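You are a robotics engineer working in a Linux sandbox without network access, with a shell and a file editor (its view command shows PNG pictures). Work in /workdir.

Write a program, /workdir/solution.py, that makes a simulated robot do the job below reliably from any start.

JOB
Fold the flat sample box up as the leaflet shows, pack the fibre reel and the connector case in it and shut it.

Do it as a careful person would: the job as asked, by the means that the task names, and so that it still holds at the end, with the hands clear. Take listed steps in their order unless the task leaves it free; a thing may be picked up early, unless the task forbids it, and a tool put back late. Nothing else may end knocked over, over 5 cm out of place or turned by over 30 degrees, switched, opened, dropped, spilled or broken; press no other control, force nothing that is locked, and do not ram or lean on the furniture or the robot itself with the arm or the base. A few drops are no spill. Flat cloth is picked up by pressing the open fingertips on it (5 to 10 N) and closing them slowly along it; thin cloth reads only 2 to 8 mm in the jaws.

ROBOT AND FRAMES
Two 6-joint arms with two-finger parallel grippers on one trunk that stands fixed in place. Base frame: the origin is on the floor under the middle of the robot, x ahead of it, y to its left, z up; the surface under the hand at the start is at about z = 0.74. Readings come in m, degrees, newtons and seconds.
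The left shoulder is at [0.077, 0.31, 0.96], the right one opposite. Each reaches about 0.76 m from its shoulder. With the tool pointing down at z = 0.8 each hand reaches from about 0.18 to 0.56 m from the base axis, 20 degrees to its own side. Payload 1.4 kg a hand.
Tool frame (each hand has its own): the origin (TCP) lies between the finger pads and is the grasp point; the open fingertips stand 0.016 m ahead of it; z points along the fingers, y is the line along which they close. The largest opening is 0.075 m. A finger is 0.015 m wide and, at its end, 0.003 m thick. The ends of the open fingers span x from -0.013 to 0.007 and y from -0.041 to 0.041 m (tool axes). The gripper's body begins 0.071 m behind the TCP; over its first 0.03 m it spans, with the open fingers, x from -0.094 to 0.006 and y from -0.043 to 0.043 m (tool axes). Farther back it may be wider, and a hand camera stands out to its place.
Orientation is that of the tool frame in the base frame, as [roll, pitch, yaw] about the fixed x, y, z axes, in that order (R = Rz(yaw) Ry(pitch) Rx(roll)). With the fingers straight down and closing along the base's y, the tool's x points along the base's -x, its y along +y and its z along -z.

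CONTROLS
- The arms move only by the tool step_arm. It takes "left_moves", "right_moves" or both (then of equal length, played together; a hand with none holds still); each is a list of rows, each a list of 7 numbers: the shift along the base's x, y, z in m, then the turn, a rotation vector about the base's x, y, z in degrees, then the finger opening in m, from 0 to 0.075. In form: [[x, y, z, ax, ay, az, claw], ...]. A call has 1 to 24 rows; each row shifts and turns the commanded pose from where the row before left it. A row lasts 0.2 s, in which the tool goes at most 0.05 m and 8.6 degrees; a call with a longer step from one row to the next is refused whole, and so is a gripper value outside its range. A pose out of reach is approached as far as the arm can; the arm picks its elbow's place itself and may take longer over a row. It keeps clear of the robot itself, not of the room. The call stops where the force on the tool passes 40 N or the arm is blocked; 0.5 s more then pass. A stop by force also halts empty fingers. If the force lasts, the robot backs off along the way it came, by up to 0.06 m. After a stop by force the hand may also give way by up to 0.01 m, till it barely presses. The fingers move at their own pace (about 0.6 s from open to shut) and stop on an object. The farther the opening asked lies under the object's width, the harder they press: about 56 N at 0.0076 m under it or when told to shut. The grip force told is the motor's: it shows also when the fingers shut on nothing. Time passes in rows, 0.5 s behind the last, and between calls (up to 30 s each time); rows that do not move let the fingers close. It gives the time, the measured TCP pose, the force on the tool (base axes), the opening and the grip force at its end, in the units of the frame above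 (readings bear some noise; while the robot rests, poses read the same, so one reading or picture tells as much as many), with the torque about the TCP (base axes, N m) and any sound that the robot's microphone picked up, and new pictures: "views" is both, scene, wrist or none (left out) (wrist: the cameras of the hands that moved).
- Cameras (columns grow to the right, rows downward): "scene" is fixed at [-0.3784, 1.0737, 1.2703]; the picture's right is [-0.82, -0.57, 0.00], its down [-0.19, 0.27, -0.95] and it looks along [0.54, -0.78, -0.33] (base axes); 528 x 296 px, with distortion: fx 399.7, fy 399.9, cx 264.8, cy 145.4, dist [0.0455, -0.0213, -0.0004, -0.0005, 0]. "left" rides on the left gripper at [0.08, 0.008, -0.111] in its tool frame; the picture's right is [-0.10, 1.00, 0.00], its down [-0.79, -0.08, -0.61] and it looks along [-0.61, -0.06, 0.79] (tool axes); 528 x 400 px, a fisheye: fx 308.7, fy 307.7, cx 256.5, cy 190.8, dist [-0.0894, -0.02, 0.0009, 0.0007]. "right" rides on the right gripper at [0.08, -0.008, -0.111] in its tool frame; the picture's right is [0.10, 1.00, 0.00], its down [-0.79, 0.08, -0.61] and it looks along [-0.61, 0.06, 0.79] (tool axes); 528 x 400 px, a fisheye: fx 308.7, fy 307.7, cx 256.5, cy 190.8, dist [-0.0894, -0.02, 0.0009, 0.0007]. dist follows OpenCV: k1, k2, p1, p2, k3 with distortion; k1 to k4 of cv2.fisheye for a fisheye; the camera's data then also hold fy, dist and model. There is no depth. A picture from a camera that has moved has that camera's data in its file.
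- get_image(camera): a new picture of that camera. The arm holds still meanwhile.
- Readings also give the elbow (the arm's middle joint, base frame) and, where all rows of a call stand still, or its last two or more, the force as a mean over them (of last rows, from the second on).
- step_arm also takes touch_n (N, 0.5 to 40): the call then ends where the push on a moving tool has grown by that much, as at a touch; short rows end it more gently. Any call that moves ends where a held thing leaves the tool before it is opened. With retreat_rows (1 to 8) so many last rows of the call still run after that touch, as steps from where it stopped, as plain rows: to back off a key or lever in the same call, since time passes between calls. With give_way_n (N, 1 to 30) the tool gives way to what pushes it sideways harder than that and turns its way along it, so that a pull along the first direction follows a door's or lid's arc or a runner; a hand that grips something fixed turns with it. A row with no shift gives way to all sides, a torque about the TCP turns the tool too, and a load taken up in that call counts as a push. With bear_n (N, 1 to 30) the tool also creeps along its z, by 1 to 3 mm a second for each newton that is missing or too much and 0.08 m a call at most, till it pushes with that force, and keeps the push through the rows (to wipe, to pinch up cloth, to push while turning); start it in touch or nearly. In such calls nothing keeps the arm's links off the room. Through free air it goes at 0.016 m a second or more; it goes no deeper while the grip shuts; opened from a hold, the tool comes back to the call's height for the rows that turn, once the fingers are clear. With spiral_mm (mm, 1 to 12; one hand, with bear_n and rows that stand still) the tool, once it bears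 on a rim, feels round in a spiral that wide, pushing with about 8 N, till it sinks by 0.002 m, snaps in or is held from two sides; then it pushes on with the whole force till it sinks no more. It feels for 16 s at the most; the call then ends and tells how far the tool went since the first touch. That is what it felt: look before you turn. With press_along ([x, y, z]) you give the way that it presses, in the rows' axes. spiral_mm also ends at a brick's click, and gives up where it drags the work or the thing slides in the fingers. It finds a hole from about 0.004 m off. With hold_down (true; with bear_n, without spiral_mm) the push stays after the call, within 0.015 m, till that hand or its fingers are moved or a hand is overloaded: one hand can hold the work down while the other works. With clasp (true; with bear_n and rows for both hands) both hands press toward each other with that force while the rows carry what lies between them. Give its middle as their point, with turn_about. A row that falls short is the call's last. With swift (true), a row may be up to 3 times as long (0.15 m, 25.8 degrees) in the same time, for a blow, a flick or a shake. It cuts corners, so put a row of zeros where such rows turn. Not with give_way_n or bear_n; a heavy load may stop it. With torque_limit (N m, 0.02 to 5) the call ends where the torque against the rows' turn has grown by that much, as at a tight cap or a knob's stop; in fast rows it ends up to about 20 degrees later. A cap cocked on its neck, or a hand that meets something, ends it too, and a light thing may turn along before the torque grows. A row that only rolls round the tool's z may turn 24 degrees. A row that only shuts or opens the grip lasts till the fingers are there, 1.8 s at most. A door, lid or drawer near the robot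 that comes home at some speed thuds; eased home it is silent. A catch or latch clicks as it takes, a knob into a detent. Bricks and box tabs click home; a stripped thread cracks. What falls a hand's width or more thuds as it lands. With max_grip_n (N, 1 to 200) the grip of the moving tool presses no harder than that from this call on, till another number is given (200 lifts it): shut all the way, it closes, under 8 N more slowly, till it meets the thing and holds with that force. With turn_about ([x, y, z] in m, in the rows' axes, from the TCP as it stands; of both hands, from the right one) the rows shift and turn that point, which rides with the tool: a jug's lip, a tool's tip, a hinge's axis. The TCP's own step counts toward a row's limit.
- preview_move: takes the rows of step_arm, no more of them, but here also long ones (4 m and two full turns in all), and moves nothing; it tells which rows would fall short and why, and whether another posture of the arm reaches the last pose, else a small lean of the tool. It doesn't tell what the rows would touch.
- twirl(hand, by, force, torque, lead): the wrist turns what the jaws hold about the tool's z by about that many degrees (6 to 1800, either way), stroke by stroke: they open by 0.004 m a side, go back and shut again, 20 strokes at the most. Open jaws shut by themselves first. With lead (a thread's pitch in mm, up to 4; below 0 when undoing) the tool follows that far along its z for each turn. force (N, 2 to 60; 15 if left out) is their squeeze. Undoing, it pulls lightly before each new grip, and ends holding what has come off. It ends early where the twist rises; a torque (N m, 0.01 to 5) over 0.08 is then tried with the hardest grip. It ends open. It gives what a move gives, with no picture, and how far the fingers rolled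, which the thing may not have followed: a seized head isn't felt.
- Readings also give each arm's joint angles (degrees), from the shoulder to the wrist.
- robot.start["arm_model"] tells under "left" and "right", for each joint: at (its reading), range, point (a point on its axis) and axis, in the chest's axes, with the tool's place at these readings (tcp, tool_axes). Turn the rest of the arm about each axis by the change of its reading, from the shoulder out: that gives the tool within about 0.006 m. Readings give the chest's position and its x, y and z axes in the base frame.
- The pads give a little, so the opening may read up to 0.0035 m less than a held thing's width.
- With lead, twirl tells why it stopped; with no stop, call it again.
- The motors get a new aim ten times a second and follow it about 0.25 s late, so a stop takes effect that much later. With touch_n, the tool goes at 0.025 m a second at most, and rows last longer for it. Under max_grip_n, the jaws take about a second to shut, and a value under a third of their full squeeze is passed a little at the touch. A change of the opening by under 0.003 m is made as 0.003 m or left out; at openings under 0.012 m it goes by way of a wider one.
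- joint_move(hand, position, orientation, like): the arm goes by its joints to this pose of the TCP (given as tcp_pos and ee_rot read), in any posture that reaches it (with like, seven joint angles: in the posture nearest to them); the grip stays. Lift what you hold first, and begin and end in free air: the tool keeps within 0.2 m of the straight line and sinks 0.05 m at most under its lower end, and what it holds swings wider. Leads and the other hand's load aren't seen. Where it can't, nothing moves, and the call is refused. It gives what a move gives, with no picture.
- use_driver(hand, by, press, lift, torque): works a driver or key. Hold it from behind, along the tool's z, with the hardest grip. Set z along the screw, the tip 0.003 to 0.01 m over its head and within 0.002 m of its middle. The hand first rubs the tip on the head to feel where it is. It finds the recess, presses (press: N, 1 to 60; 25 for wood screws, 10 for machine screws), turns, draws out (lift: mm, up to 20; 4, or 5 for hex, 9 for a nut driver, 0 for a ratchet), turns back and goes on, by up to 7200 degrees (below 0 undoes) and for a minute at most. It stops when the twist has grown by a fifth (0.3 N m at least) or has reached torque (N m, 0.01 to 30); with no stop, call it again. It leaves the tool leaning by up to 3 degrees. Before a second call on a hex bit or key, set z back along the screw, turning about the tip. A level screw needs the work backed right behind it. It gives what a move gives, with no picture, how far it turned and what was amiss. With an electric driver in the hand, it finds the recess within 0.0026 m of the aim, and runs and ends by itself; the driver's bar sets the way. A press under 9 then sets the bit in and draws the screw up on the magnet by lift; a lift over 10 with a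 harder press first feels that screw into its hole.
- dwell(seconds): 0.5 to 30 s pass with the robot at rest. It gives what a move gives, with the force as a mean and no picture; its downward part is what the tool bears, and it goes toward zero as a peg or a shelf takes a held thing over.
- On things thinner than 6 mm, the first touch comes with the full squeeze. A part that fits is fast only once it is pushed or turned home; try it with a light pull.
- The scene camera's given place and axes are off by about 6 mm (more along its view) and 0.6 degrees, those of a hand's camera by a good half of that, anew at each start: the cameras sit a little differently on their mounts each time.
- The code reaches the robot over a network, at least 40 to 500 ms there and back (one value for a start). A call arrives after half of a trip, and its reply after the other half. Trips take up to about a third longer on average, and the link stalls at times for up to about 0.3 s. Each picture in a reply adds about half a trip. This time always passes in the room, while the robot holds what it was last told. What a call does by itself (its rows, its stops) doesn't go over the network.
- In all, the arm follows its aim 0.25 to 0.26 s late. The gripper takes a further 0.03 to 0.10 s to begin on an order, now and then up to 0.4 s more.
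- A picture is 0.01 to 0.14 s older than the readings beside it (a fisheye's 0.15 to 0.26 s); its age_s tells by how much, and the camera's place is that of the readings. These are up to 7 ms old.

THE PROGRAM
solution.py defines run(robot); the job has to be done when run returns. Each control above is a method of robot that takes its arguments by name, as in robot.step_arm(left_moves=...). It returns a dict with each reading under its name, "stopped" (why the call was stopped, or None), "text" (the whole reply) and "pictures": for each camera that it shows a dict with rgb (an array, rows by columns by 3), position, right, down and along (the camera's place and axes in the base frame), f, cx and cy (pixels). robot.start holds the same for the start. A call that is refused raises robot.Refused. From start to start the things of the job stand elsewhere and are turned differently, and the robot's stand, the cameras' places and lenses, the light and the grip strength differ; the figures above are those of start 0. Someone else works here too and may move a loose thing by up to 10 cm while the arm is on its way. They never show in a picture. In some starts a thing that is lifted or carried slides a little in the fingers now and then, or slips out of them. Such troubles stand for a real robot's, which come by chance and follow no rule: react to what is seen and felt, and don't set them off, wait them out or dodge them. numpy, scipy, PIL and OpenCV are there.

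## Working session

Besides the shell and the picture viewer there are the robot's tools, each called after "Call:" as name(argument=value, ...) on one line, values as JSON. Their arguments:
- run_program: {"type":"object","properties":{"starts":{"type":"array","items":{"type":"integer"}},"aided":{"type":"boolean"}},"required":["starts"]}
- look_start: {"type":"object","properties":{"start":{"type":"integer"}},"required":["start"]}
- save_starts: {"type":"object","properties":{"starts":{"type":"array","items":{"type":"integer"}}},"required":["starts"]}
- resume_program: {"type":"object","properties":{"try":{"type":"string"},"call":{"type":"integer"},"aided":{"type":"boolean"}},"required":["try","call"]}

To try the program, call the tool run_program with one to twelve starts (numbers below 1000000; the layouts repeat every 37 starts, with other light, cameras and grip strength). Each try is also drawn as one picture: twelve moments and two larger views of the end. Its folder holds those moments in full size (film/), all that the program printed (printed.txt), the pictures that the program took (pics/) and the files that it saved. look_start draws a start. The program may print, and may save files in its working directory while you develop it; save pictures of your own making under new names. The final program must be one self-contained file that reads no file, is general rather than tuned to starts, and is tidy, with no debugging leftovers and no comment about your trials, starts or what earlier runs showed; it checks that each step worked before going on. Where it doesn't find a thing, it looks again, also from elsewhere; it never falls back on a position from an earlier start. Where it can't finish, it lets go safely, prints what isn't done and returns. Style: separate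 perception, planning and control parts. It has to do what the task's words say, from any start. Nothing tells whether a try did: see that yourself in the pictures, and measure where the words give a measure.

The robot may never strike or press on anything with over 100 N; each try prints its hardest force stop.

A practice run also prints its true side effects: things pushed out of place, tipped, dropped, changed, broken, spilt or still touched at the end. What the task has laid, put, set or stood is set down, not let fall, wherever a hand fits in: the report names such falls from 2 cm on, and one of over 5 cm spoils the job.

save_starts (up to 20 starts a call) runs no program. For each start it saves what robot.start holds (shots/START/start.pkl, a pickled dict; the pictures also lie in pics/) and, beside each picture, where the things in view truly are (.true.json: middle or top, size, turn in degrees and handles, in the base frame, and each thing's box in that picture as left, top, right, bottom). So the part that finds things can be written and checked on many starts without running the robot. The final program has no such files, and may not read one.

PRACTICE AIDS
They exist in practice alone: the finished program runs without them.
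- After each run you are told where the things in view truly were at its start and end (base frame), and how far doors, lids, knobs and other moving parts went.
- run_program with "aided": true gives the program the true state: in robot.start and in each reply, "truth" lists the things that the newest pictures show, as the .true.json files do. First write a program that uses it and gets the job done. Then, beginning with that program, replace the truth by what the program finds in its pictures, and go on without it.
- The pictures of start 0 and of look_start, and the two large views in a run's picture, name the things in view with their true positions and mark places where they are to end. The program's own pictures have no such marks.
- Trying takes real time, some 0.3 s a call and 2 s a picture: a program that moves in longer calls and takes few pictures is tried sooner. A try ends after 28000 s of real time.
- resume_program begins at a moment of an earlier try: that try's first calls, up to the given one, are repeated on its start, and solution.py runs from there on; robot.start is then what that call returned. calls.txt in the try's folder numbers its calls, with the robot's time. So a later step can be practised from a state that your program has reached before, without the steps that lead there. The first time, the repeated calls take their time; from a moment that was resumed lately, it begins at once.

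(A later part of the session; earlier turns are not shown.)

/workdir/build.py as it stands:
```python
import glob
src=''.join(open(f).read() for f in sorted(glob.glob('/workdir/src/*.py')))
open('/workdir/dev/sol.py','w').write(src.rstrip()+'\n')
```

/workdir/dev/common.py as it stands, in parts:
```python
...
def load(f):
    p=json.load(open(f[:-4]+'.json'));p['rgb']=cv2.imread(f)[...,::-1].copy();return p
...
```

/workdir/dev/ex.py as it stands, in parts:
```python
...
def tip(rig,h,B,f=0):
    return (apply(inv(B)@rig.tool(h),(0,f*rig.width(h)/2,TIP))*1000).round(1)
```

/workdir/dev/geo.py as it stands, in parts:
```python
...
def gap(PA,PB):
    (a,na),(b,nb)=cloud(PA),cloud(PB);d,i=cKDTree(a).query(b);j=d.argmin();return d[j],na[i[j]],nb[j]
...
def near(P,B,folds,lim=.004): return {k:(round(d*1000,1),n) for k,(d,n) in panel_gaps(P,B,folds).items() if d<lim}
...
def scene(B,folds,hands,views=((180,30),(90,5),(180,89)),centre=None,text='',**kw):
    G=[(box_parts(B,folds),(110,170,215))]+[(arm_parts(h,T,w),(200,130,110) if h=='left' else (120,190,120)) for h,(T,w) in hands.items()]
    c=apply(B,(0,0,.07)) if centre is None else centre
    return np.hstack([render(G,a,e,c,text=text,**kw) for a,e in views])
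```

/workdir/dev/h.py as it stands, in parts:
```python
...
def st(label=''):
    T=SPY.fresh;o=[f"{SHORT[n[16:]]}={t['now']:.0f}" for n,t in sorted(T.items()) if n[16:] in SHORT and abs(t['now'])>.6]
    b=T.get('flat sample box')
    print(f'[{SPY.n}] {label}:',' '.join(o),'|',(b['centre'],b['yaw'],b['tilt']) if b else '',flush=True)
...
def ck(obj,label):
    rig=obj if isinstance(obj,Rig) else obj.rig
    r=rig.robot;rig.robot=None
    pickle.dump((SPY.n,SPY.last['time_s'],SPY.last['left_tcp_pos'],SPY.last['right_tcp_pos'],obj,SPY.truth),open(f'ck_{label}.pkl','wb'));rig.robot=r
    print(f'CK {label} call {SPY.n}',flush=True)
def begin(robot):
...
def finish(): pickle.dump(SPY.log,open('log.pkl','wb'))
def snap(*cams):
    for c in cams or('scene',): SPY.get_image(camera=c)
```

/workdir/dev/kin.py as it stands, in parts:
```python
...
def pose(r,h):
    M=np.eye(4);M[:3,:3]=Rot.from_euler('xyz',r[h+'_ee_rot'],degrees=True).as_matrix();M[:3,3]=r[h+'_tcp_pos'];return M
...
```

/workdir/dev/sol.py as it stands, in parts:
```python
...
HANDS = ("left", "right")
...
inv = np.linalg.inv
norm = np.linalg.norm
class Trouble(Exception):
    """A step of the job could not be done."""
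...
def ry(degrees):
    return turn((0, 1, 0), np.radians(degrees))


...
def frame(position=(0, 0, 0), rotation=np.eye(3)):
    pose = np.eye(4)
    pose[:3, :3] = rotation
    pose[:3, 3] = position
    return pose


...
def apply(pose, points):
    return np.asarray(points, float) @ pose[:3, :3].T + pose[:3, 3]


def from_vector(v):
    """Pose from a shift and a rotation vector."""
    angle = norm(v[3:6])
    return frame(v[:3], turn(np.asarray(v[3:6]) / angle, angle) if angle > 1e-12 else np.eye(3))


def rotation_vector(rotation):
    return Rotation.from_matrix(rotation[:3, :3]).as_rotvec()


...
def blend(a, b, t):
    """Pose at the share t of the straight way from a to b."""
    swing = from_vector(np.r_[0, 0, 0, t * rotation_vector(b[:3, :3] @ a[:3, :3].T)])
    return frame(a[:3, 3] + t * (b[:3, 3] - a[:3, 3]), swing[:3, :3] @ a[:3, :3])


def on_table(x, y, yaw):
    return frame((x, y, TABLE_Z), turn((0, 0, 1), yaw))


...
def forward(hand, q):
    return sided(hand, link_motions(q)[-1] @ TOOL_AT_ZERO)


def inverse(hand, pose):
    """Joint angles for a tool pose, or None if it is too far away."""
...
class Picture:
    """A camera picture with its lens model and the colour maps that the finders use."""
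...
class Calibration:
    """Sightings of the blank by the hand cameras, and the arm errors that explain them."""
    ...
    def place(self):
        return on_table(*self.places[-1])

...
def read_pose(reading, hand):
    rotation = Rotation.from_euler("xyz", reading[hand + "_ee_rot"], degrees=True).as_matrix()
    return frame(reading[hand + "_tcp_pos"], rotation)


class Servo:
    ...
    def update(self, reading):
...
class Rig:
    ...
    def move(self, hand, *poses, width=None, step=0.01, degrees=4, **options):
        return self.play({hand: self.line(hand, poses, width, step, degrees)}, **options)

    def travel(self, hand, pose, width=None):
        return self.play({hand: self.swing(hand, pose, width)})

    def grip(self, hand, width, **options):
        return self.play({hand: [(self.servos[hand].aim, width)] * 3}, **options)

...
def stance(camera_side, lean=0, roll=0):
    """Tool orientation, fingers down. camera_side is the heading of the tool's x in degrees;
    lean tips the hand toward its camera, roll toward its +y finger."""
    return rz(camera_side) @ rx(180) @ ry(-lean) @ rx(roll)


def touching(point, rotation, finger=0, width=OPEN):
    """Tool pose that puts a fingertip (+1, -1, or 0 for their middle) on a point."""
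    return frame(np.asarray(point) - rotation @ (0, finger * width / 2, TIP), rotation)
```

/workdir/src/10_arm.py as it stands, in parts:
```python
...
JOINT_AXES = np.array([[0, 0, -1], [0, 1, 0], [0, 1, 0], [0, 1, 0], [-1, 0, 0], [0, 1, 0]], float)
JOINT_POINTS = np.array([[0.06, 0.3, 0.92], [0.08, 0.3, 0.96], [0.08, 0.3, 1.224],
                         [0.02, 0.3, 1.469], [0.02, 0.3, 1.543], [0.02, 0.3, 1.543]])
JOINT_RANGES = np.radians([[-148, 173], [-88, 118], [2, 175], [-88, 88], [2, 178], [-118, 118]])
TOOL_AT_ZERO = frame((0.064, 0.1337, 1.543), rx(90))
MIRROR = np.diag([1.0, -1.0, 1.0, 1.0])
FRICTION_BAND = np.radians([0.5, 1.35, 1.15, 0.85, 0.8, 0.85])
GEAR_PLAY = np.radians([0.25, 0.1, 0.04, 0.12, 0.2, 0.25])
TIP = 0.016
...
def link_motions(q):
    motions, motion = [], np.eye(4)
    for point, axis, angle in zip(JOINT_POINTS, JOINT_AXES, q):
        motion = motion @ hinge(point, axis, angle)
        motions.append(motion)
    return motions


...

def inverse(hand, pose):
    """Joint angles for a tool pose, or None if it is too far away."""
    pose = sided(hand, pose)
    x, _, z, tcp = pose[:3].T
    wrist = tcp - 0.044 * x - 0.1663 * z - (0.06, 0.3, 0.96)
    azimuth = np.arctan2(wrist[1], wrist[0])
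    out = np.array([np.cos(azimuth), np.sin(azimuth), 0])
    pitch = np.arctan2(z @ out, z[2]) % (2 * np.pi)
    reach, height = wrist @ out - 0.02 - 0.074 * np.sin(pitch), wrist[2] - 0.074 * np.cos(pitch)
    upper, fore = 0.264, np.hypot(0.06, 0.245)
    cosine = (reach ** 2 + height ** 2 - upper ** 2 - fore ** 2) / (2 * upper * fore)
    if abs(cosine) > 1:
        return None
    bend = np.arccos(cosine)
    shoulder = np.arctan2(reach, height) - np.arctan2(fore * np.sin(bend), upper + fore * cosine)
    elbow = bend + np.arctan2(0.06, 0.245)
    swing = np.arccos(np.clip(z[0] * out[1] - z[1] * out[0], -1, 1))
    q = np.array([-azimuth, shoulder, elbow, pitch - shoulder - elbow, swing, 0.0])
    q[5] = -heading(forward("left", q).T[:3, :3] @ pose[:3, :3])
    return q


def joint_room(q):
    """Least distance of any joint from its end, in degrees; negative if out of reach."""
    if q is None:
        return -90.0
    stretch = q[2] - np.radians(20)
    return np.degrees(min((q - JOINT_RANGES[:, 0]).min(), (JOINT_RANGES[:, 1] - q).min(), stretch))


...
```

View /tmp/v.png

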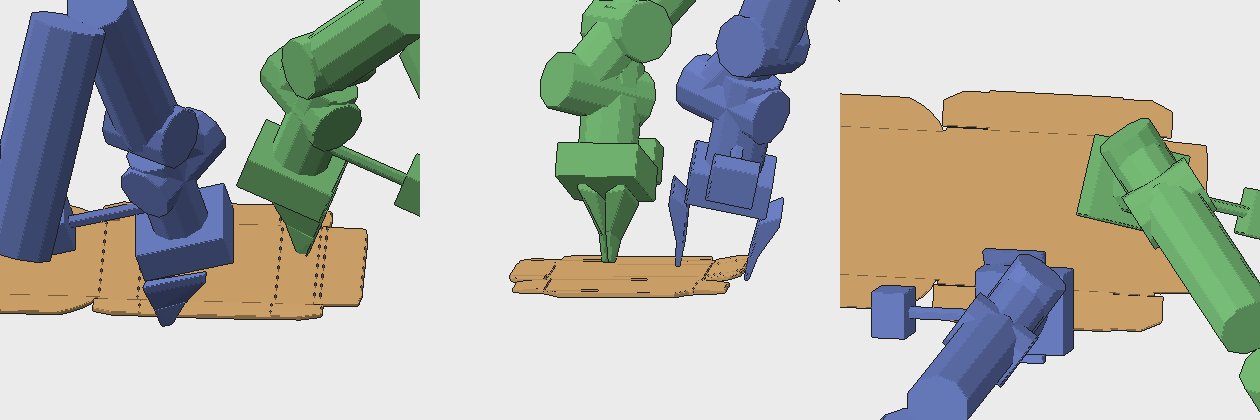

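```bash
cd /workdir && cat > solution.py <<'E'
import sys; sys.path.insert(0,'/workdir/dev')
from ex import *
def hyst(rig,h):
    s=rig.servos[h];q0=s.aim.copy();out=[]
    def go(d,n):
        rows=[];a=inverse(h,s.command)
        for i in range(1,n+1):
            T=forward(h,a+(q0+np.radians(d)-a)*i/n);rows.append([*(T[:3,3]-s.command[:3,3]),*np.degrees(rotation_vector(T@inv(s.command))),OPEN]);s.command=T
        r=rig.robot.step_arm(**{h+'_moves':[[float(v) for v in x] for x in rows]});rig.reading=r
        q=np.degrees(inverse(h,read_pose(r,h))-q0);out.append((d,n,q));print(f'{d:5.1f} {n}',(d-q).round(2))
    go(-3,8)
    for d in(-2,-1.5,-1,-.5,0,.3,.6,.9,.9,1.2): go(d,2)
    go(3,8);go(3,8)
    for d,n in((-1,8),(-1.3,2),(2,8),(2.3,2),(-2,4),(2,4),(-2,16),(2,16),(0,6)): go(d,n)
    s.lead=np.zeros(6);s.update(rig.reading)
def run(robot):
    spy,rig,label=begin(robot)
    try:
        for s in rig.servos.values(): s.trim*=0
        B=rig.calibration.place()
        R=stance(-100,20)
        rig.travel('right',B@touching((0.03,-.105,.06),R));hyst(rig,'right')
        rig.move('right',B@touching((0.03,-.105,.01),R),width=.004,step=.005)
        rig.move('right',B@touching((0.03,-.105,-.010),R),step=.003);print(tip(rig,'right',B),rig.reading['right_force'])
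        R=stance(90,15,-12);f=-1
        P=lambda x,z:B@touching((-x,.04,z),R,f)
        rig.travel('left',P(.138,.04));rig.move('left',P(.138,.008),step=.005);print(tip(rig,'left',B,f))
        rig.move('left',P(.138,-.002),step=.002);print(tip(rig,'left',B,f),rig.reading['left_force']);snap('left','scene')
        rig.grip('left',OPEN);ck(rig,'down')
        for x,z in[(.124,-.001),(.122,0.002),(.122,.005),(.121,.010),(.119,.016),(.116,.022),(.110,.03)]:
            rig.move('left',P(x,z),step=.002);st(f"{x} {z} {tip(rig,'left',B,f)} {rig.reading['left_force']} {tip(rig,'right',B)}")
        snap('left','scene');rig.grip('left',OPEN);st('end');ck(rig,'up')
    finally: finish()
E
```

```text
(no output)
```

Call:
resume_program(try="007_start1", call=47, aided=true)

```text
start 1: the program ran to its end; ended at 138 s after 41 calls; force stops 0; side effects: sample box front is still touched; picture: runs/008_start1/film.png
truly, at the start (base frame, m): flat sample box middle [0.434, 0.067, 0.741], turned -3.0 degrees; fibre reel middle [0.481, -0.137, 0.753], turned -35.0 degrees; flat sample box inside top [0.435, 0.068, 0.743], turned -3.0 degrees; connector case middle [0.465, -0.249, 0.752], turned 51.0 degrees; flat sample box left side middle [0.326, 0.072, 0.741], turned to 0.0 degrees (shut 90.0, open 0.0); flat sample box left back ear middle [0.332, 0.17, 0.741], turned to 0.0 degrees (shut 90.0, open 0.0); flat sample box back wall middle [0.44, 0.165, 0.741], turned to -0.0 degrees (shut 90.0, open 0.0); flat sample box left front ear middle [0.321, -0.028, 0.741], turned to -0.0 degrees (shut 90.0, open 0.0); flat sample box left lid wing middle [0.347, 0.266, 0.741], turned to 0.0 degrees (shut 90.0, open 0.0); flat sample box front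 wall middle [0.429, -0.032, 0.741], turned to -0.0 degrees (shut 90.0, open 0.0); flat sample box lid middle [0.445, 0.258, 0.741], turned to 0.0 degrees (shut 90.0, open 0.0); flat sample box wall top middle [0.428, -0.056, 0.741], turned to -0.0 degrees (shut 90.0, open 0.0); flat sample box inner wall middle [0.427, -0.081, 0.741], turned to 0.0 degrees (shut 90.0, open 0.0); flat sample box right side middle [0.542, 0.061, 0.741], turned to 0.0 degrees (shut 90.0, open 0.0); flat sample box right back ear middle [0.547, 0.158, 0.741], turned to 0.0 degrees (shut 90.0, open 0.0); flat sample box lid flap middle [0.449, 0.346, 0.741], turned to 0.0 degrees (shut 90.0, open 0.0)
truly, at the end (base frame, m): flat sample box middle [0.435, 0.067, 0.742], turned -3.0 degrees; fibre reel middle [0.481, -0.137, 0.753], turned -35.0 degrees; flat sample box inside top [0.435, 0.068, 0.743], turned -3.0 degrees; connector case middle [0.465, -0.249, 0.752], turned 51.0 degrees; flat sample box front wall middle [0.429, -0.031, 0.741], turned to -0.0 degrees (shut 90.0, open 0.0); flat sample box wall top middle [0.428, -0.056, 0.741], turned to 0.1 degrees (shut 90.0, open 0.0); flat sample box inner wall middle [0.427, -0.081, 0.742], turned to 0.0 degrees (shut 90.0, open 0.0); flat sample box left side middle [0.326, 0.072, 0.742], turned to -0.0 degrees (shut 90.0, open 0.0); flat sample box left back ear middle [0.332, 0.17, 0.742], turned to -0.0 degrees (shut 90.0, open 0.0); flat sample box right front ear middle [0.537, -0.039, 0.741], turned to 0.0 degrees (shut 90.0, open 0.0); flat sample box back wall middle [0.44, 0.165, 0.742], turned to -0.0 degrees (shut 90.0, open 0.0); flat sample box left front ear middle [0.321, -0.028, 0.742], turned to 0.0 degrees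 (shut 90.0, open 0.0); flat sample box right side middle [0.543, 0.061, 0.741], turned to 0.0 degrees (shut 90.0, open 0.0); flat sample box left lid wing middle [0.347, 0.266, 0.742], turned to -0.0 degrees (shut 90.0, open 0.0); flat sample box lid middle [0.445, 0.258, 0.742], turned to 0.0 degrees (shut 90.0, open 0.0); flat sample box right back ear middle [0.547, 0.158, 0.742], turned to -0.0 degrees (shut 90.0, open 0.0)
truly, parts that move: flat sample box left side turns from 90 (shut) to 0 (open) degrees: 0 at the start, 0 to 0 on the way, -0 at the end; flat sample box left back ear turns from 90 (shut) to 0 (open) degrees: 0 at the start, 0 to 0 on the way, -0 at the end; flat sample box back wall turns from 90 (shut) to 0 (open) degrees: -0 at the start, -0 to -0 on the way, -0 at the end; flat sample box left front ear turns from 90 (shut) to 0 (open) degrees: -0 at the start, -0 to -0 on the way, 0 at the end; flat sample box left lid wing turns from 90 (shut) to 0 (open) degrees: 0 at the start, 0 to 0 on the way, -0 at the end; flat sample box front wall turns from 90 (shut) to 0 (open) degrees: -0 at the start, -0 to -0 on the way, -0 at the end; flat sample box lid turns from 90 (shut) to 0 (open) degrees: 0 at the start, 0 to 0 on the way, 0 at the end; flat sample box wall top turns from 90 (shut) to 0 (open) degrees: -0 at the start, -0 to 0.1 on the way, 0.1 at the end
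resumed 007_start1/ck_cal.pkl
 -3.0 8 [-0.35 -2.06 -0.8  -0.94 -0.67 -0.66]
 -2.0 2 [ 0.29 -1.    0.13 -0.04  0.41  0.24]
 -1.5 2 [ 0.3  -0.63  0.82  0.31  0.69  0.62]
 -1.0 2 [ 0.35 -0.18  1.21  0.47  0.76  0.83]
 -0.5 2 [0.43 0.32 1.22 0.28 0.86 1.01]
  0.0 2 [0.28 0.76 0.56 0.5  0.56 0.89]
  0.3 2 [ 0.43  1.    0.82 -0.15  0.81  0.99]
  0.6 2 [0.52 1.35 0.92 0.09 1.01 1.07]
  0.9 2 [0.59 1.54 0.8  0.4  0.78 0.77]
  0.9 2 [0.57 1.44 0.95 0.21 0.78 0.79]
  1.2 2 [0.3  1.59 0.82 0.56 0.56 0.72]
  3.0 8 [0.49 1.8  0.41 0.73 0.77 1.11]
  3.0 8 [0.38 1.76 0.38 0.55 0.6  0.95]
 -1.0 8 [-0.37 -1.52 -1.4  -0.83 -0.9  -0.7 ]
 -1.3 2 [-0.34 -1.81 -0.95 -1.03 -0.59 -0.67]
  2.0 8 [0.48 1.22 0.64 0.65 0.6  0.8 ]
  2.3 2 [0.54 1.56 0.6  0.78 0.79 0.69]
 -2.0 4 [-0.2  -2.42  0.18 -1.75 -0.91 -0.91]
  2.0 4 [ 0.35  1.2   1.8  -0.06  1.03  1.05]
 -2.0 16 [-0.5  -1.96 -0.9  -1.41 -0.78 -0.83]
  2.0 16 [0.43 1.5  1.05 0.32 0.81 1.05]
  0.0 6 [-0.74 -0.36 -0.24 -1.44 -0.98 -0.9 ]
[  26.2 -103.7    4.1] [-1.7, 0.1, 8.4]
[-142.9   42.1    4.4]
[-142.3   40.6    2.1] [-0.1, 3.1, 13.4]
CK down call 78
[79] 0.124 -0.001 [-141.7   41.7    1.8] [-8.8, 2.3, 11.4] [  26.2 -103.9    3.9]:  | ([0.434, 0.067, 0.742], -3.0, 0)
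[80] 0.122 0.002 [-131.2   39.2    4.4] [-4.1, 1.7, 0.8] [  26.2 -103.9    3.9]:  | ([0.434, 0.067, 0.742], -3.0, 0)
[81] 0.122 0.005 [-126.    37.3    6. ] [1.0, -0.6, -2.3] [  26.2 -103.9    3.9]:  | ([0.434, 0.067, 0.742], -3.0, 0)
[82] 0.121 0.01 [-123.2   35.4    9.9] [-0.9, -0.8, -4.0] [  26.1 -103.7    3.9]:  | ([0.435, 0.067, 0.742], -3.0, 0)
[83] 0.119 0.016 [-119.9   36.4   15.9] [-0.7, -1.0, -4.1] [  26.1 -103.7    3.9]:  | ([0.435, 0.067, 0.742], -3.0, 0)
[84] 0.116 0.022 [-116.3   36.4   21. ] [-0.4, -0.9, -5.0] [  26.1 -103.7    3.9]:  | ([0.435, 0.067, 0.742], -3.0, 0)
[85] 0.11 0.03 [-109.9   37.6   28.1] [-1.0, -0.6, -4.3] [  26.  -103.6    3.9]:  | ([0.435, 0.067, 0.742], -3.0, 0)
[88] end:  | ([0.435, 0.067, 0.742], -3.0, 0)
CK up call 88
```

```bash
cd /workdir && python3 dev/v.py 8 -4 n=2 && cat > solution.py <<'E'
import sys; sys.path.insert(0,'/workdir/dev')
from ex import *
def run(robot):
    spy,rig,label=begin(robot)
    try:
        B=rig.calibration.place();snap('scene')
        R=stance(90,15,-12);f=-1
        P=lambda x,y,z:B@touching((-x,y,z),R,f)
        for x,y,z in[(.128,.03,0),(.122,.02,0),(.118,.01,0),(.116,.03,0),(.116,.04,0),(.118,.04,0.003),(.119,.04,.006),(.119,.04,.010),(.118,.04,.016),(.116,.04,.022),(.110,.04,.03)]:
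            rig.move('left',P(x,y,z),step=.002);st(f"{x} {z} {tip(rig,'left',B,f)} {rig.reading['left_force']}")
        snap('left','scene');rig.grip('left',OPEN);st('end');ck(rig,'up')
    finally: finish()
E
```

```text
4 (400, 1056, 3)
```

View /tmp/v.png

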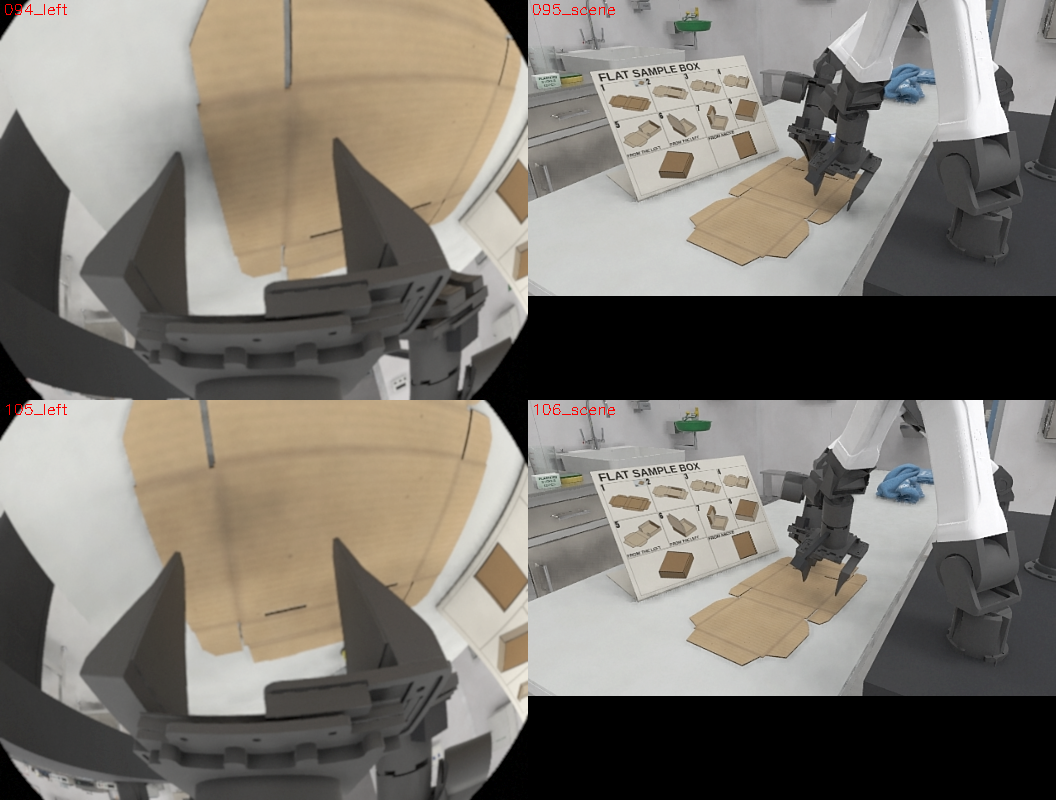

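Call:
resume_program(try="008_start1", call=78, aided=true)

```text
start 1: the program ran to its end; ended at 146 s after 15 calls; force stops 0; side effects: sample box front is still touched; picture: runs/009_start1/film.png
truly, at the start (base frame, m): flat sample box middle [0.434, 0.067, 0.741], turned -3.0 degrees; fibre reel middle [0.481, -0.137, 0.753], turned -35.0 degrees; flat sample box inside top [0.435, 0.068, 0.743], turned -3.0 degrees; connector case middle [0.465, -0.249, 0.752], turned 51.0 degrees; flat sample box left side middle [0.326, 0.072, 0.741], turned to 0.0 degrees (shut 90.0, open 0.0); flat sample box left back ear middle [0.332, 0.17, 0.741], turned to 0.0 degrees (shut 90.0, open 0.0); flat sample box back wall middle [0.44, 0.165, 0.741], turned to -0.0 degrees (shut 90.0, open 0.0); flat sample box left front ear middle [0.321, -0.028, 0.741], turned to -0.0 degrees (shut 90.0, open 0.0); flat sample box left lid wing middle [0.347, 0.266, 0.741], turned to 0.0 degrees (shut 90.0, open 0.0); flat sample box front wall middle [0.429, -0.032, 0.741], turned to -0.0 degrees (shut 90.0, open 0.0); flat sample box lid middle [0.445, 0.258, 0.741], turned to 0.0 degrees (shut 90.0, open 0.0); flat sample box wall top middle [0.428, -0.056, 0.741], turned to -0.0 degrees (shut 90.0, open 0.0); flat sample box inner wall middle [0.427, -0.081, 0.741], turned to 0.0 degrees (shut 90.0, open 0.0); flat sample box right side middle [0.542, 0.061, 0.741], turned to 0.0 degrees (shut 90.0, open 0.0); flat sample box right back ear middle [0.547, 0.158, 0.741], turned to 0.0 degrees (shut 90.0, open 0.0); flat sample box lid flap middle [0.449, 0.346, 0.741], turned to 0.0 degrees (shut 90.0, open 0.0)
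truly, at the end (base frame, m): flat sample box middle [0.435, 0.067, 0.742], turned -3.0 degrees; fibre reel middle [0.481, -0.137, 0.753], turned -35.0 degrees; flat sample box inside top [0.435, 0.068, 0.743], turned -3.0 degrees; connector case middle [0.465, -0.249, 0.752], turned 51.0 degrees; flat sample box front wall middle [0.429, -0.031, 0.741], turned to -0.0 degrees (shut 90.0, open 0.0); flat sample box wall top middle [0.428, -0.056, 0.741], turned to 0.1 degrees (shut 90.0, open 0.0); flat sample box inner wall middle [0.427, -0.081, 0.742], turned to 0.0 degrees (shut 90.0, open 0.0); flat sample box left side middle [0.327, 0.072, 0.742], turned to -0.0 degrees (shut 90.0, open 0.0); flat sample box left back ear middle [0.332, 0.17, 0.742], turned to -0.0 degrees (shut 90.0, open 0.0); flat sample box right front ear middle [0.537, -0.039, 0.741], turned to 0.0 degrees (shut 90.0, open 0.0); flat sample box back wall middle [0.44, 0.165, 0.742], turned to -0.0 degrees (shut 90.0, open 0.0); flat sample box left front ear middle [0.321, -0.028, 0.742], turned to -0.0 degrees (shut 90.0, open 0.0); flat sample box right side middle [0.543, 0.061, 0.741], turned to 0.0 degrees (shut 90.0, open 0.0); flat sample box left lid wing middle [0.347, 0.266, 0.742], turned to -0.0 degrees (shut 90.0, open 0.0); flat sample box lid middle [0.445, 0.258, 0.742], turned to 0.0 degrees (shut 90.0, open 0.0); flat sample box right back ear middle [0.547, 0.159, 0.742], turned to -0.0 degrees (shut 90.0, open 0.0)
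truly, parts that move: flat sample box left side turns from 90 (shut) to 0 (open) degrees: 0 at the start, 0 to 0 on the way, -0 at the end; flat sample box left back ear turns from 90 (shut) to 0 (open) degrees: 0 at the start, 0 to 0 on the way, -0 at the end; flat sample box back wall turns from 90 (shut) to 0 (open) degrees: -0 at the start, -0 to -0 on the way, -0 at the end; flat sample box left front ear turns from 90 (shut) to 0 (open) degrees: -0 at the start, -0 to -0 on the way, -0 at the end; flat sample box left lid wing turns from 90 (shut) to 0 (open) degrees: 0 at the start, 0 to 0 on the way, -0 at the end; flat sample box front wall turns from 90 (shut) to 0 (open) degrees: -0 at the start, -0 to -0 on the way, -0 at the end; flat sample box lid turns from 90 (shut) to 0 (open) degrees: 0 at the start, 0 to 0 on the way, 0 at the end; flat sample box wall top turns from 90 (shut) to 0 (open) degrees: -0 at the start, -0 to 0.1 on the way, 0.1 at the end
resumed 008_start1/ck_down.pkl
[80] 0.128 0 [-141.2   41.4    1.8] [-5.9, 7.3, 9.6]:  | ([0.434, 0.067, 0.742], -3.0, 0)
[81] 0.122 0 [-141.    41.4    1.3] [-6.7, 8.2, 12.9]:  | ([0.434, 0.067, 0.742], -3.0, 0)
[82] 0.118 0 [-140.7   41.     1.1] [-6.1, 8.6, 12.1]:  | ([0.434, 0.067, 0.742], -3.0, 0)
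[83] 0.116 0 [-141.    41.3    2.1] [0.4, -2.3, 5.9]:  | ([0.435, 0.067, 0.742], -3.0, 0)
[84] 0.116 0 [-140.9   41.5    2.4] [-0.3, -3.4, 3.6]:  | ([0.435, 0.067, 0.742], -3.0, 0)
[85] 0.118 0.003 [-141.6   41.9    2.5] [3.8, -3.2, 0.4]:  | ([0.435, 0.067, 0.742], -3.0, 0)
[86] 0.119 0.006 [-140.7   41.8    2.8] [4.1, -2.1, -2.4]:  | ([0.435, 0.067, 0.742], -3.0, 0)
[87] 0.119 0.01 [-133.6   41.3    6.9] [1.2, 1.1, -4.3]:  | ([0.435, 0.067, 0.742], -3.0, 0)
[88] 0.118 0.016 [-120.3   33.9   15.3] [-1.0, -1.5, -4.1]:  | ([0.435, 0.067, 0.742], -3.0, 0)
[89] 0.116 0.022 [-115.8   37.6   21.9] [-1.1, -1.2, -4.8]:  | ([0.435, 0.067, 0.742], -3.0, 0)
[90] 0.11 0.03 [-109.5   37.7   29.9] [-1.1, -0.8, -4.4]:  | ([0.435, 0.067, 0.742], -3.0, 0)
[93] end:  | ([0.435, 0.067, 0.742], -3.0, 0)
CK up call 93
```

```bash
cd /workdir && cat > /tmp/a.py <<'E'
import sys,pickle;sys.path.insert(0,'/workdir/dev')
from sol import *
np.set_printoptions(suppress=True,linewidth=200,precision=3)
def jac(h,q):
    T=forward(h,q);J=[]
    for j in range(6):
        d=np.zeros(6);d[j]=1e-6;U=forward(h,q+d);J.append(np.r_[U[:3,3]-T[:3,3],rotation_vector(U@inv(T))]/1e-6)
    return np.array(J).T
st=pickle.load(open('shots/1/start.pkl','rb'))
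L7=pickle.load(open('runs/007_start1/log.pkl','rb'));L8=pickle.load(open('runs/008_start1/log.pkl','rb'));L9=pickle.load(open('runs/009_start1/log.pkl','rb'))
D={h:[] for h in HANDS}
for L in (L7,L7[:47]+L8,L7[:47]+L8[:31]+L9):
  cmd={h:read_pose(st,h) for h in HANDS}
  for n,name,kw,r,s in L:
    if name!='step_arm': continue
    for h in HANDS:
        if h+'_moves' in kw:
            for row in kw[h+'_moves']:
                c=cmd[h];cmd[h]=frame(c[:3,3]+row[:3],from_vector(np.r_[0,0,0,np.radians(row[3:6])])[:3,:3]@c[:3,:3])
            q=inverse(h,read_pose(r,h));e=inverse(h,cmd[h])-q
            D[h].append((e,jac(h,q).T@np.r_[r[h+'_force'],r[h+'_moment']]))
for h in HANDS:
    E,Tq=np.array(D[h]).transpose(1,0,2)
    for j in range(6):
        k=np.polyfit(E[:,j],-Tq[:,j],1);res=-Tq[:,j]-np.polyval(k,E[:,j]);print(h,j,'kp %.1f off %.3f rms %.3f  range deg %.1f %.1f'%(k[0],k[1],res.std(),*np.degrees([E[:,j].min(),E[:,j].max()])))
print(L9[3][3]['text'])
E
python3 /tmp/a.py
```

```text
left 0 kp 55.4 off -0.004 rms 0.384  range deg -0.9 0.9
left 1 kp 21.5 off 0.037 rms 1.059  range deg -2.2 2.5
left 2 kp 101.1 off -0.108 rms 0.709  range deg -1.7 1.2
left 3 kp -1.8 off -0.259 rms 1.169  range deg -6.7 1.5
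left 4 kp 6.0 off 0.018 rms 0.253  range deg -1.6 2.1
left 5 kp 3.6 off -0.051 rms 0.159  range deg -2.1 1.7
right 0 kp 39.1 off 0.014 rms 0.326  range deg -0.7 0.8
right 1 kp 17.4 off 0.130 rms 1.216  range deg -2.4 3.5
right 2 kp 84.6 off -0.271 rms 1.034  range deg -1.6 1.9
right 3 kp -14.5 off -0.078 rms 1.324  range deg -3.4 1.1
right 4 kp -3.5 off -0.009 rms 0.160  range deg -1.0 1.3
right 5 kp 4.6 off -0.006 rms 0.151  range deg -1.4 1.8
time_s: 132.6
left_tcp_pos: [0.3268, 0.104, 0.7643]
left_ee_rot: [171.0, 12.1, 86.6]
left_force: [-6.1, 8.6, 12.1]
left_moment: [0.15, 0.5, -0.23]
left_width: 0.0749
left_grip_force: 0.0
left_joint angles: [40.2, 25.4, 0.0, 128.2, 12.0, 85.8, -51.7]
left_elbow: [0.1621, 0.2141, 1.199]
right_tcp_pos: [0.454, -0.0337, 0.7624]
right_ee_rot: [-177.4, 21.5, -100.7]
right_force: [-2.2, -1.2, 10.7]
right_moment: [-0.16, 0.14, -0.05]
right_width: 0.0044
right_grip_force: 0.1
right_joint angles: [32.9, 48.8, 0.0, 86.0, 28.2, 76.4, -43.9]
right_elbow: [0.2439, -0.1812, 1.1339]
left joints allow a turn about the tool's z of: [60.0, -180.0]
chest position: [-0.0004, 0.0001, 0.96]
chest axes: [[1.0, 0.0, 0.0004], [0.0, 1.0, 0.0], [-0.0004, 0.0, 1.0]]
```

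```bash
cd /workdir && sed -i 's/D\[h\].append((e,jac(h,q).T@np.r_\[r\[h+._force.\],r\[h+._moment.\]\]))/J=jac(h,q);D[h].append((e,J[:3].T@r[h+"_force"],J[3:].T@r[h+"_moment"]))/' /tmp/a.py && python3 - <<'E'
s=open('/tmp/a.py').read()
s=s[:s.index("for h in HANDS:\n    E,Tq")]+'''
for h in HANDS:
    E,A,Bm=np.array(D[h]).transpose(1,0,2)
    for j in range(6):
        X=np.c_[A[:,j],Bm[:,j],np.ones(len(E))];k=np.linalg.lstsq(X,np.degrees(E[:,j]),rcond=None)[0];print(h,j,k,(np.degrees(E[:,j])-X@k).std().round(2))
E,A,Bm=np.array(D['left']).transpose(1,0,2)
for i in list(range(0,8))+list(range(-13,0)): print(np.degrees(E[i]).round(1),A[i].round(2),Bm[i].round(2))
'''
exec(s)
E
```

```text
left 0 [-0.604 -0.637  0.028] 0.3
left 1 [-0.671 -2.116  0.081] 1.25
left 2 [-0.462 -0.036  0.013] 0.36
left 3 [-0.076 -6.833 -0.233] 1.15
left 4 [-1.235 -5.153 -0.01 ] 0.67
left 5 [-0.45  -9.464  0.063] 0.48
right 0 [-0.59  -0.013  0.046] 0.31
right 1 [-0.475 -4.75   0.046] 1.43
right 2 [-0.47  -1.025  0.196] 0.58
right 3 [  0.059 -10.087  -0.35 ] 0.39
right 4 [ 0.258 -9.686  0.125] 0.29
right 5 [ 0.32  -9.259 -0.015] 0.32
[ 0.5  1.1  1.  -1.2  0.7 -1.4] [-0.22 -0.79 -0.32  0.24  0.15 -0.01] [-0.12  0.08  0.08  0.08 -0.06  0.12]
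[ 0.3 -1.7  0.9 -1.   0.6 -0.8] [-0.24 -0.3  -2.35 -2.    0.16 -0.2 ] [-0.06  0.08  0.08  0.08 -0.09  0.06]
[-0.7 -1.8 -0.6  0.3 -1.   0.5] [ 0.3   0.96  0.58 -0.11 -0.2   0.03] [ 0.08 -0.12 -0.12 -0.12  0.08 -0.08]
[-0.6 -1.5  0.8 -0.8 -0.8  0.5] [ 0.58 -0.63 -2.07 -1.52 -0.22 -0.07] [ 0.03  0.04  0.04  0.04  0.07 -0.03]
[ 0.7 -1.7  1.  -1.5 -0.7  1.7] [-0.59 -0.28 -2.12 -1.46  0.3   0.2 ] [-0.02  0.08  0.08  0.08  0.1  -0.02]
[ 0.6  0.9  0.5 -0.8 -0.5  1. ] [-0.35 -1.03 -0.25  0.16 -0.   -0.03] [ 0.03  0.08  0.08  0.08  0.04 -0.05]
[ 0.5  0.9 -1.   0.8 -0.6  0.7] [-0.43  1.04  2.56  1.52  0.19 -0.27] [ 0.03 -0.11 -0.11 -0.11  0.06 -0.07]
[ 0.5  0.8 -0.8  0.7 -0.5 -0.7] [-0.01  0.72  2.58  1.64 -0.02 -0.27] [-0.08 -0.08 -0.08 -0.08  0.09  0.04]
[ 0.3  2.4  1.2 -2.5 -0.5 -0.2] [-0.66 -4.43 -2.62 -0.6   0.53 -0.14] [ 0.08  0.71  0.71  0.71 -0.27  0.11]
[ 0.7  1.9 -0.8 -3.7 -0.2  0.7] [-0.8  -1.19  2.02  1.72  0.52  0.19] [ 0.16  0.32  0.32  0.32 -0.26 -0.04]
[ 0.8  2.  -1.1 -5.5 -0.3  1. ] [-0.88 -1.97  1.93  1.98  0.63  0.21] [ 0.25  0.45  0.45  0.45 -0.26 -0.14]
[ 0.9  2.2 -1.7 -6.7 -1.6  1.2] [-1.1  -1.76  2.05  2.05  0.76  0.19] [ 0.23  0.48  0.48  0.48 -0.26 -0.14]
[-0.6 -0.3  0.5 -6.5  0.  -1.7] [ 0.54 -2.16 -1.95 -0.67 -0.22 -0.06] [-0.06  0.53  0.53  0.53 -0.07  0.16]
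[-0.9 -0.6  1.  -6.   1.7 -2.1] [ 0.98 -1.45 -1.5  -0.59 -0.49 -0.01] [-0.12  0.44  0.44  0.44 -0.05  0.22]
[ 0.1 -1.   0.7 -2.8  2.1 -1.1] [ 0.14 -1.08 -2.25 -1.21 -0.07 -0.17] [-0.06  0.27  0.27  0.27 -0.07  0.13]
[ 0.3 -1.5  0.5 -1.7  1.8 -0.6] [-0.22 -0.13 -1.48 -0.97  0.11 -0.16] [ 0.02  0.18  0.18  0.18 -0.1   0.04]
[ 0.2 -1.3 -0.7 -0.1  0.7 -0.6] [-0.53  1.3   0.81  0.17  0.24 -0.02] [-0.05  0.03  0.03  0.03 -0.06  0.08]
[-0.2 -1.8 -0.7  0.7  0.3 -0.9] [ 0.63  1.34  0.93  0.25 -0.34  0.08] [-0.04 -0.1  -0.1  -0.1   0.    0.03]
[-0.3 -1.7 -0.7  0.7  0.2 -0.4] [ 0.57  1.63  1.24  0.37 -0.32  0.09] [-0.04 -0.12 -0.12 -0.12 -0.01  0.03]
[-0.4 -1.6 -0.8  0.9 -0.  -0.6] [ 0.45  1.55  1.28  0.4  -0.26  0.09] [-0.05 -0.04 -0.04 -0.04 -0.01  0.05]
[-0.3 -1.6 -0.8  0.7  0.  -0.5] [ 0.22  1.7   1.42  0.45 -0.15  0.08] [-0.1  -0.12 -0.12 -0.12  0.07  0.06]
```

```bash
cd /workdir
python3 - <<'E'
s=open('src/10_arm.py').read()
s=s.replace('''FRICTION_BAND = np.radians([0.5, 1.35, 1.15, 0.85, 0.8, 0.85])
''','''JOINT_STIFFNESS = np.array([80.0, 80, 80, 10, 10, 10])
FRICTION_BAND = np.radians([0.42, 1.4, 0.9, 0.8, 0.72, 0.82])
''')
s=s.replace('''def inverse(hand, pose):''','''def jacobian(hand, q):
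    """Shift of the TCP and turn of the tool for each joint, as a 6x6 matrix."""
    motions = link_motions(q)
    tcp = (motions[-1] @ TOOL_AT_ZERO)[:3, 3]
    columns = []
    for motion, point, axis in zip(motions, JOINT_POINTS, JOINT_AXES):
        axis = motion[:3, :3] @ axis
        columns.append(np.r_[np.cross(axis, tcp - apply(motion, point)), axis])
    return (np.array(columns) * ((1,) * 6 if hand == "left" else (1, -1, 1, -1, 1, -1))).T


def inverse(hand, pose):''')
open('src/10_arm.py','w').write(s)
E
cat > src/50_ctl.py <<'E'
# ---------------------------------------------------------------------------
# Control
# ---------------------------------------------------------------------------

def read_pose(reading, hand):
    rotation = Rotation.from_euler("xyz", reading[hand + "_ee_rot"], degrees=True).as_matrix()
    return frame(reading[hand + "_tcp_pos"], rotation)


class Goal:
    """A tool pose with the finger opening and the force that the tool is to exert there.

    The force is given in base axes; it acts at the point `at` of the tool frame.
    """

    def __init__(self, pose, width=None, force=(0, 0, 0), at=(0, 0, TIP)):
        self.pose, self.width = pose, width
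        self.wrench = np.r_[force, np.cross(pose[:3, :3] @ at, force)].astype(float)


class Servo:
    """One soft arm. Its command leads the aim by what friction and the wanted force take."""

    def __init__(self, hand, reading):
        self.hand = hand
        self.command = read_pose(reading, hand)
        self.width = reading[hand + "_width"]
        self.wrench = np.zeros(6)
        self.leads = np.array([-1, 1])[:, None] * (FRICTION_BAND + GEAR_PLAY)
        self.drag = np.zeros(6)
        self.play = np.zeros(6)
        self.aim = inverse(hand, self.command)
        self.update(reading)

    def update(self, reading):
        q = np.radians(np.delete(reading[self.hand + "_joint angles"], 2))
        finer = inverse(self.hand, read_pose(reading, self.hand))
        if finer is not None and abs(finer - q).max() < 0.004:
            q = (q + finer) / 2
        commanded = inverse(self.hand, self.command)
        if commanded is not None:
            self.strain = commanded - q
            self.play = GEAR_PLAY * np.tanh(2 * np.degrees(self.strain))
        self.q = q - self.play

    def row(self, q, width, wrench):
        """The row that aims the joints at q."""
        low, high = self.leads
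        self.drag = np.clip(self.drag + 20 * (q - self.aim) / (high - low), -1, 1)
        self.aim, self.width, self.wrench = q, width, wrench
        lead = (high + low + self.drag * (high - low)) / 2
        motors = q + lead + jacobian(self.hand, q).T @ wrench / JOINT_STIFFNESS
        target = forward(self.hand, np.clip(motors, *(JOINT_RANGES + (0.01, -0.01)).T))
        shift = target[:3, 3] - self.command[:3, 3]
        swing = np.degrees(rotation_vector(target @ inv(self.command)))
        self.command = target
        return np.r_[shift, swing, width]

    def learn(self):
        """After a move through free air: what the dragged joints miss is missing in their lead."""
        error = np.clip(self.aim - self.q, -0.015, 0.015)
        self.leads += 0.7 * error * [self.drag < -0.99, self.drag > 0.99]
        middle, half = self.leads.mean(0), np.diff(self.leads, axis=0)[0] / 2
        half = np.clip(half, 0.6 * FRICTION_BAND, 1.7 * FRICTION_BAND + GEAR_PLAY)
        self.leads = np.clip(middle, -0.025, 0.025) + np.array([-half, half])


class Rig:
    """Both arms, driven by true tool poses in the base frame."""

    def __init__(self, robot):
        self.robot, self.reading = robot, robot.start
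        self.servos = {hand: Servo(hand, robot.start) for hand in HANDS}
        self.calibration = Calibration()

    def model(self, hand):
        return self.calibration.models[hand]

    def tool(self, hand):
        """Where the tool is."""
        return self.model(hand).tool(self.servos[hand].q)

    def aim(self, hand):
        """Where the tool was last sent."""
        return self.model(hand).tool(self.servos[hand].aim)

    def width(self, hand):
        return self.reading[hand + "_width"]

    def joints(self, hand, pose):
        q = self.model(hand).joints(pose)
        if joint_room(q) < 0:
            raise Trouble(f"the {hand} hand cannot reach {pose[:3, 3].round(3)}")
        return q

    def play(self, tracks, **options):
        """Play lists of (joint angles, opening, wrench), one list a hand, side by side."""
        count = max(len(track) for track in tracks.values())
        rows = {hand: [] for hand in tracks}
        for i in range(count):
            steps = {hand: self.servos[hand].row(*track[min(i, len(track) - 1)])
                     for hand, track in tracks.items()}
            parts = int(max(max(norm(s[:3]) / 0.048, norm(s[3:6]) / 8.3) for s in steps.values())) + 1
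            for hand, step in steps.items():
                rows[hand] += [[float(v) for v in (*step[:6] / parts, step[6])]] * parts
        count = len(next(iter(rows.values())))
        calls = -(-count // 24)
        for first in range(0, count, -(-count // calls)):
            last = first + -(-count // calls)
            self.reading = self.robot.step_arm(
                **{hand + "_moves": moves[first:last] for hand, moves in rows.items()}, **options)
            if self.reading["stopped"]:
                break
        upset = self.reading["stopped"] or "out of reach" in self.reading["text"]
        for hand, servo in self.servos.items():
            if upset and hand in tracks:
                servo.command = read_pose(self.reading, hand)
            servo.update(self.reading)
            if upset and hand in tracks:
                servo.aim, servo.drag, servo.wrench = servo.q, np.zeros(6), np.zeros(6)
        return not upset

    def line(self, hand, goals, step=0.008, degrees=3):
        """Track through goals on straight lines from the present aim; it eases out and rests."""
        servo = self.servos[hand]
        poses, widths, wrenches, marks = [self.aim(hand)], [servo.width], [servo.wrench], [0.0]
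        for goal in goals:
            goal = goal if isinstance(goal, Goal) else Goal(goal)
            marks.append(marks[-1] + max(norm(goal.pose[:3, 3] - poses[-1][:3, 3]) / step,
                                         np.degrees(norm(rotation_vector(goal.pose @ inv(poses[-1])))) / degrees,
                                         norm(goal.wrench[:3] - wrenches[-1][:3]) / 4, 0.3))
            poses.append(goal.pose)
            widths.append(widths[-1] if goal.width is None else goal.width)
            wrenches.append(goal.wrench)
        speeds = np.r_[0.5, np.ones(max(0, int(marks[-1] - 0.5))), 0.6, 0.25]
        track = []
        for at in np.interp(np.cumsum(speeds) * marks[-1] / speeds.sum(), marks, range(len(marks))):
            i = min(int(at), len(marks) - 2)
            t = at - i
            track.append((self.joints(hand, blend(poses[i], poses[i + 1], t)),
                          widths[i] + t * (widths[i + 1] - widths[i]),
                          wrenches[i] + t * (wrenches[i + 1] - wrenches[i])))
        return track + track[-1:]

    def swing(self, hand, pose, width=None):
        """Track to a tool pose by the joints, for long ways through free air."""
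        width = self.servos[hand].width if width is None else width
        start, end = self.servos[hand].aim, self.joints(hand, pose)
        rows = int(np.degrees(abs(end - start) / (3, 3, 4, 5, 5, 6)).max()) + 4
        shares = np.arange(1, rows + 1) / rows
        shares = np.r_[shares * shares * (3 - 2 * shares), 1]
        return [(start + t * (end - start), width, np.zeros(6)) for t in shares]

    def move(self, hand, *goals, step=0.008, degrees=3, **options):
        return self.play({hand: self.line(hand, goals, step, degrees)}, **options)

    def travel(self, hand, pose, width=None):
        return self.play({hand: self.swing(hand, pose, width)})

    def grip(self, hand, width, rows=4, **options):
        servo = self.servos[hand]
        return self.play({hand: [(servo.aim, width, servo.wrench)] * rows}, **options)

    def settle(self, hand, tolerance=0.0012, tries=4):
        """In free air, nudge the joints until the fingertips are where they were sent."""
        servo = self.servos[hand]
        for attempt in range(tries + 1):
            miss = norm(apply(self.aim(hand), (0, 0, TIP)) - apply(self.tool(hand), (0, 0, TIP)))
            error = servo.aim - servo.q
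            servo.learn()
            if attempt == tries or miss < tolerance and abs(error).max() < np.radians(0.6):
                return miss
            wrong = abs(error) > np.radians([0.12, 0.12, 0.14, 0.18, 0.22, 0.4])
            servo.drag = np.where(wrong, np.sign(error), 0.8 * servo.drag)
            self.grip(hand, servo.width, rows=3)

    def look(self, hand):
        """A new picture from a hand's camera, placed by the calibration."""
        picture = Picture(self.robot.get_image(camera=hand)["pictures"][hand])
        if hand in self.calibration.mounts:
            picture.pose = self.tool(hand) @ self.calibration.mounts[hand]
        return picture


E
python3 build.py; cat > /tmp/a.py <<'E'
import sys;sys.path.insert(0,'/workdir/dev')
from geo import *
q=np.radians([20,30,80,20,70,30.])
for h in HANDS:
    T=forward(h,q);J=[]
    for j in range(6):
        d=np.zeros(6);d[j]=1e-6;U=forward(h,q+d);J.append(np.r_[U[:3,3]-T[:3,3],rotation_vector(U@inv(T))]/1e-6)
    print(abs(np.array(J).T-jacobian(h,q)).max())
B=on_table(.424,.069,np.radians(-3))
for h in HANDS:
 for s in(-1,1):
  for c in(90,-90):
   for lean in(0,10):
    f=s*(1 if c==90 else -1)
    print(h,s,c,lean,[round(joint_room(inverse(h,B@touching((s*.065,0,.003),ry(-s*r)@stance(c,lean),-f)))) for r in(0,15,30,45)])
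E
python3 /tmp/a.py
```

```text
2.486505427667929e-07
2.486505427667929e-07
left -1 90 0 [53, 33, 10, -22]
left -1 90 10 [60, 41, 18, -10]
left -1 -90 0 [-4, 1, 7, -7]
left -1 -90 10 [-9, -3, 4, -16]
left 1 90 0 [-90, 45, 58, 56]
left 1 90 10 [19, 55, 54, 52]
left 1 -90 0 [9, 7, 7, 9]
left 1 -90 10 [5, 3, 2, 3]
right -1 90 0 [-27, -21, -13, -90]
right -1 90 10 [-30, -22, -90, -90]
right -1 -90 0 [30, 5, -90, -90]
right -1 -90 10 [47, 28, -90, -90]
right 1 90 0 [-90, -12, -12, -10]
right 1 90 10 [-90, -90, -18, -18]
right 1 -90 0 [-90, -90, 9, 41]
right 1 -90 10 [-90, -90, 39, 59]
```

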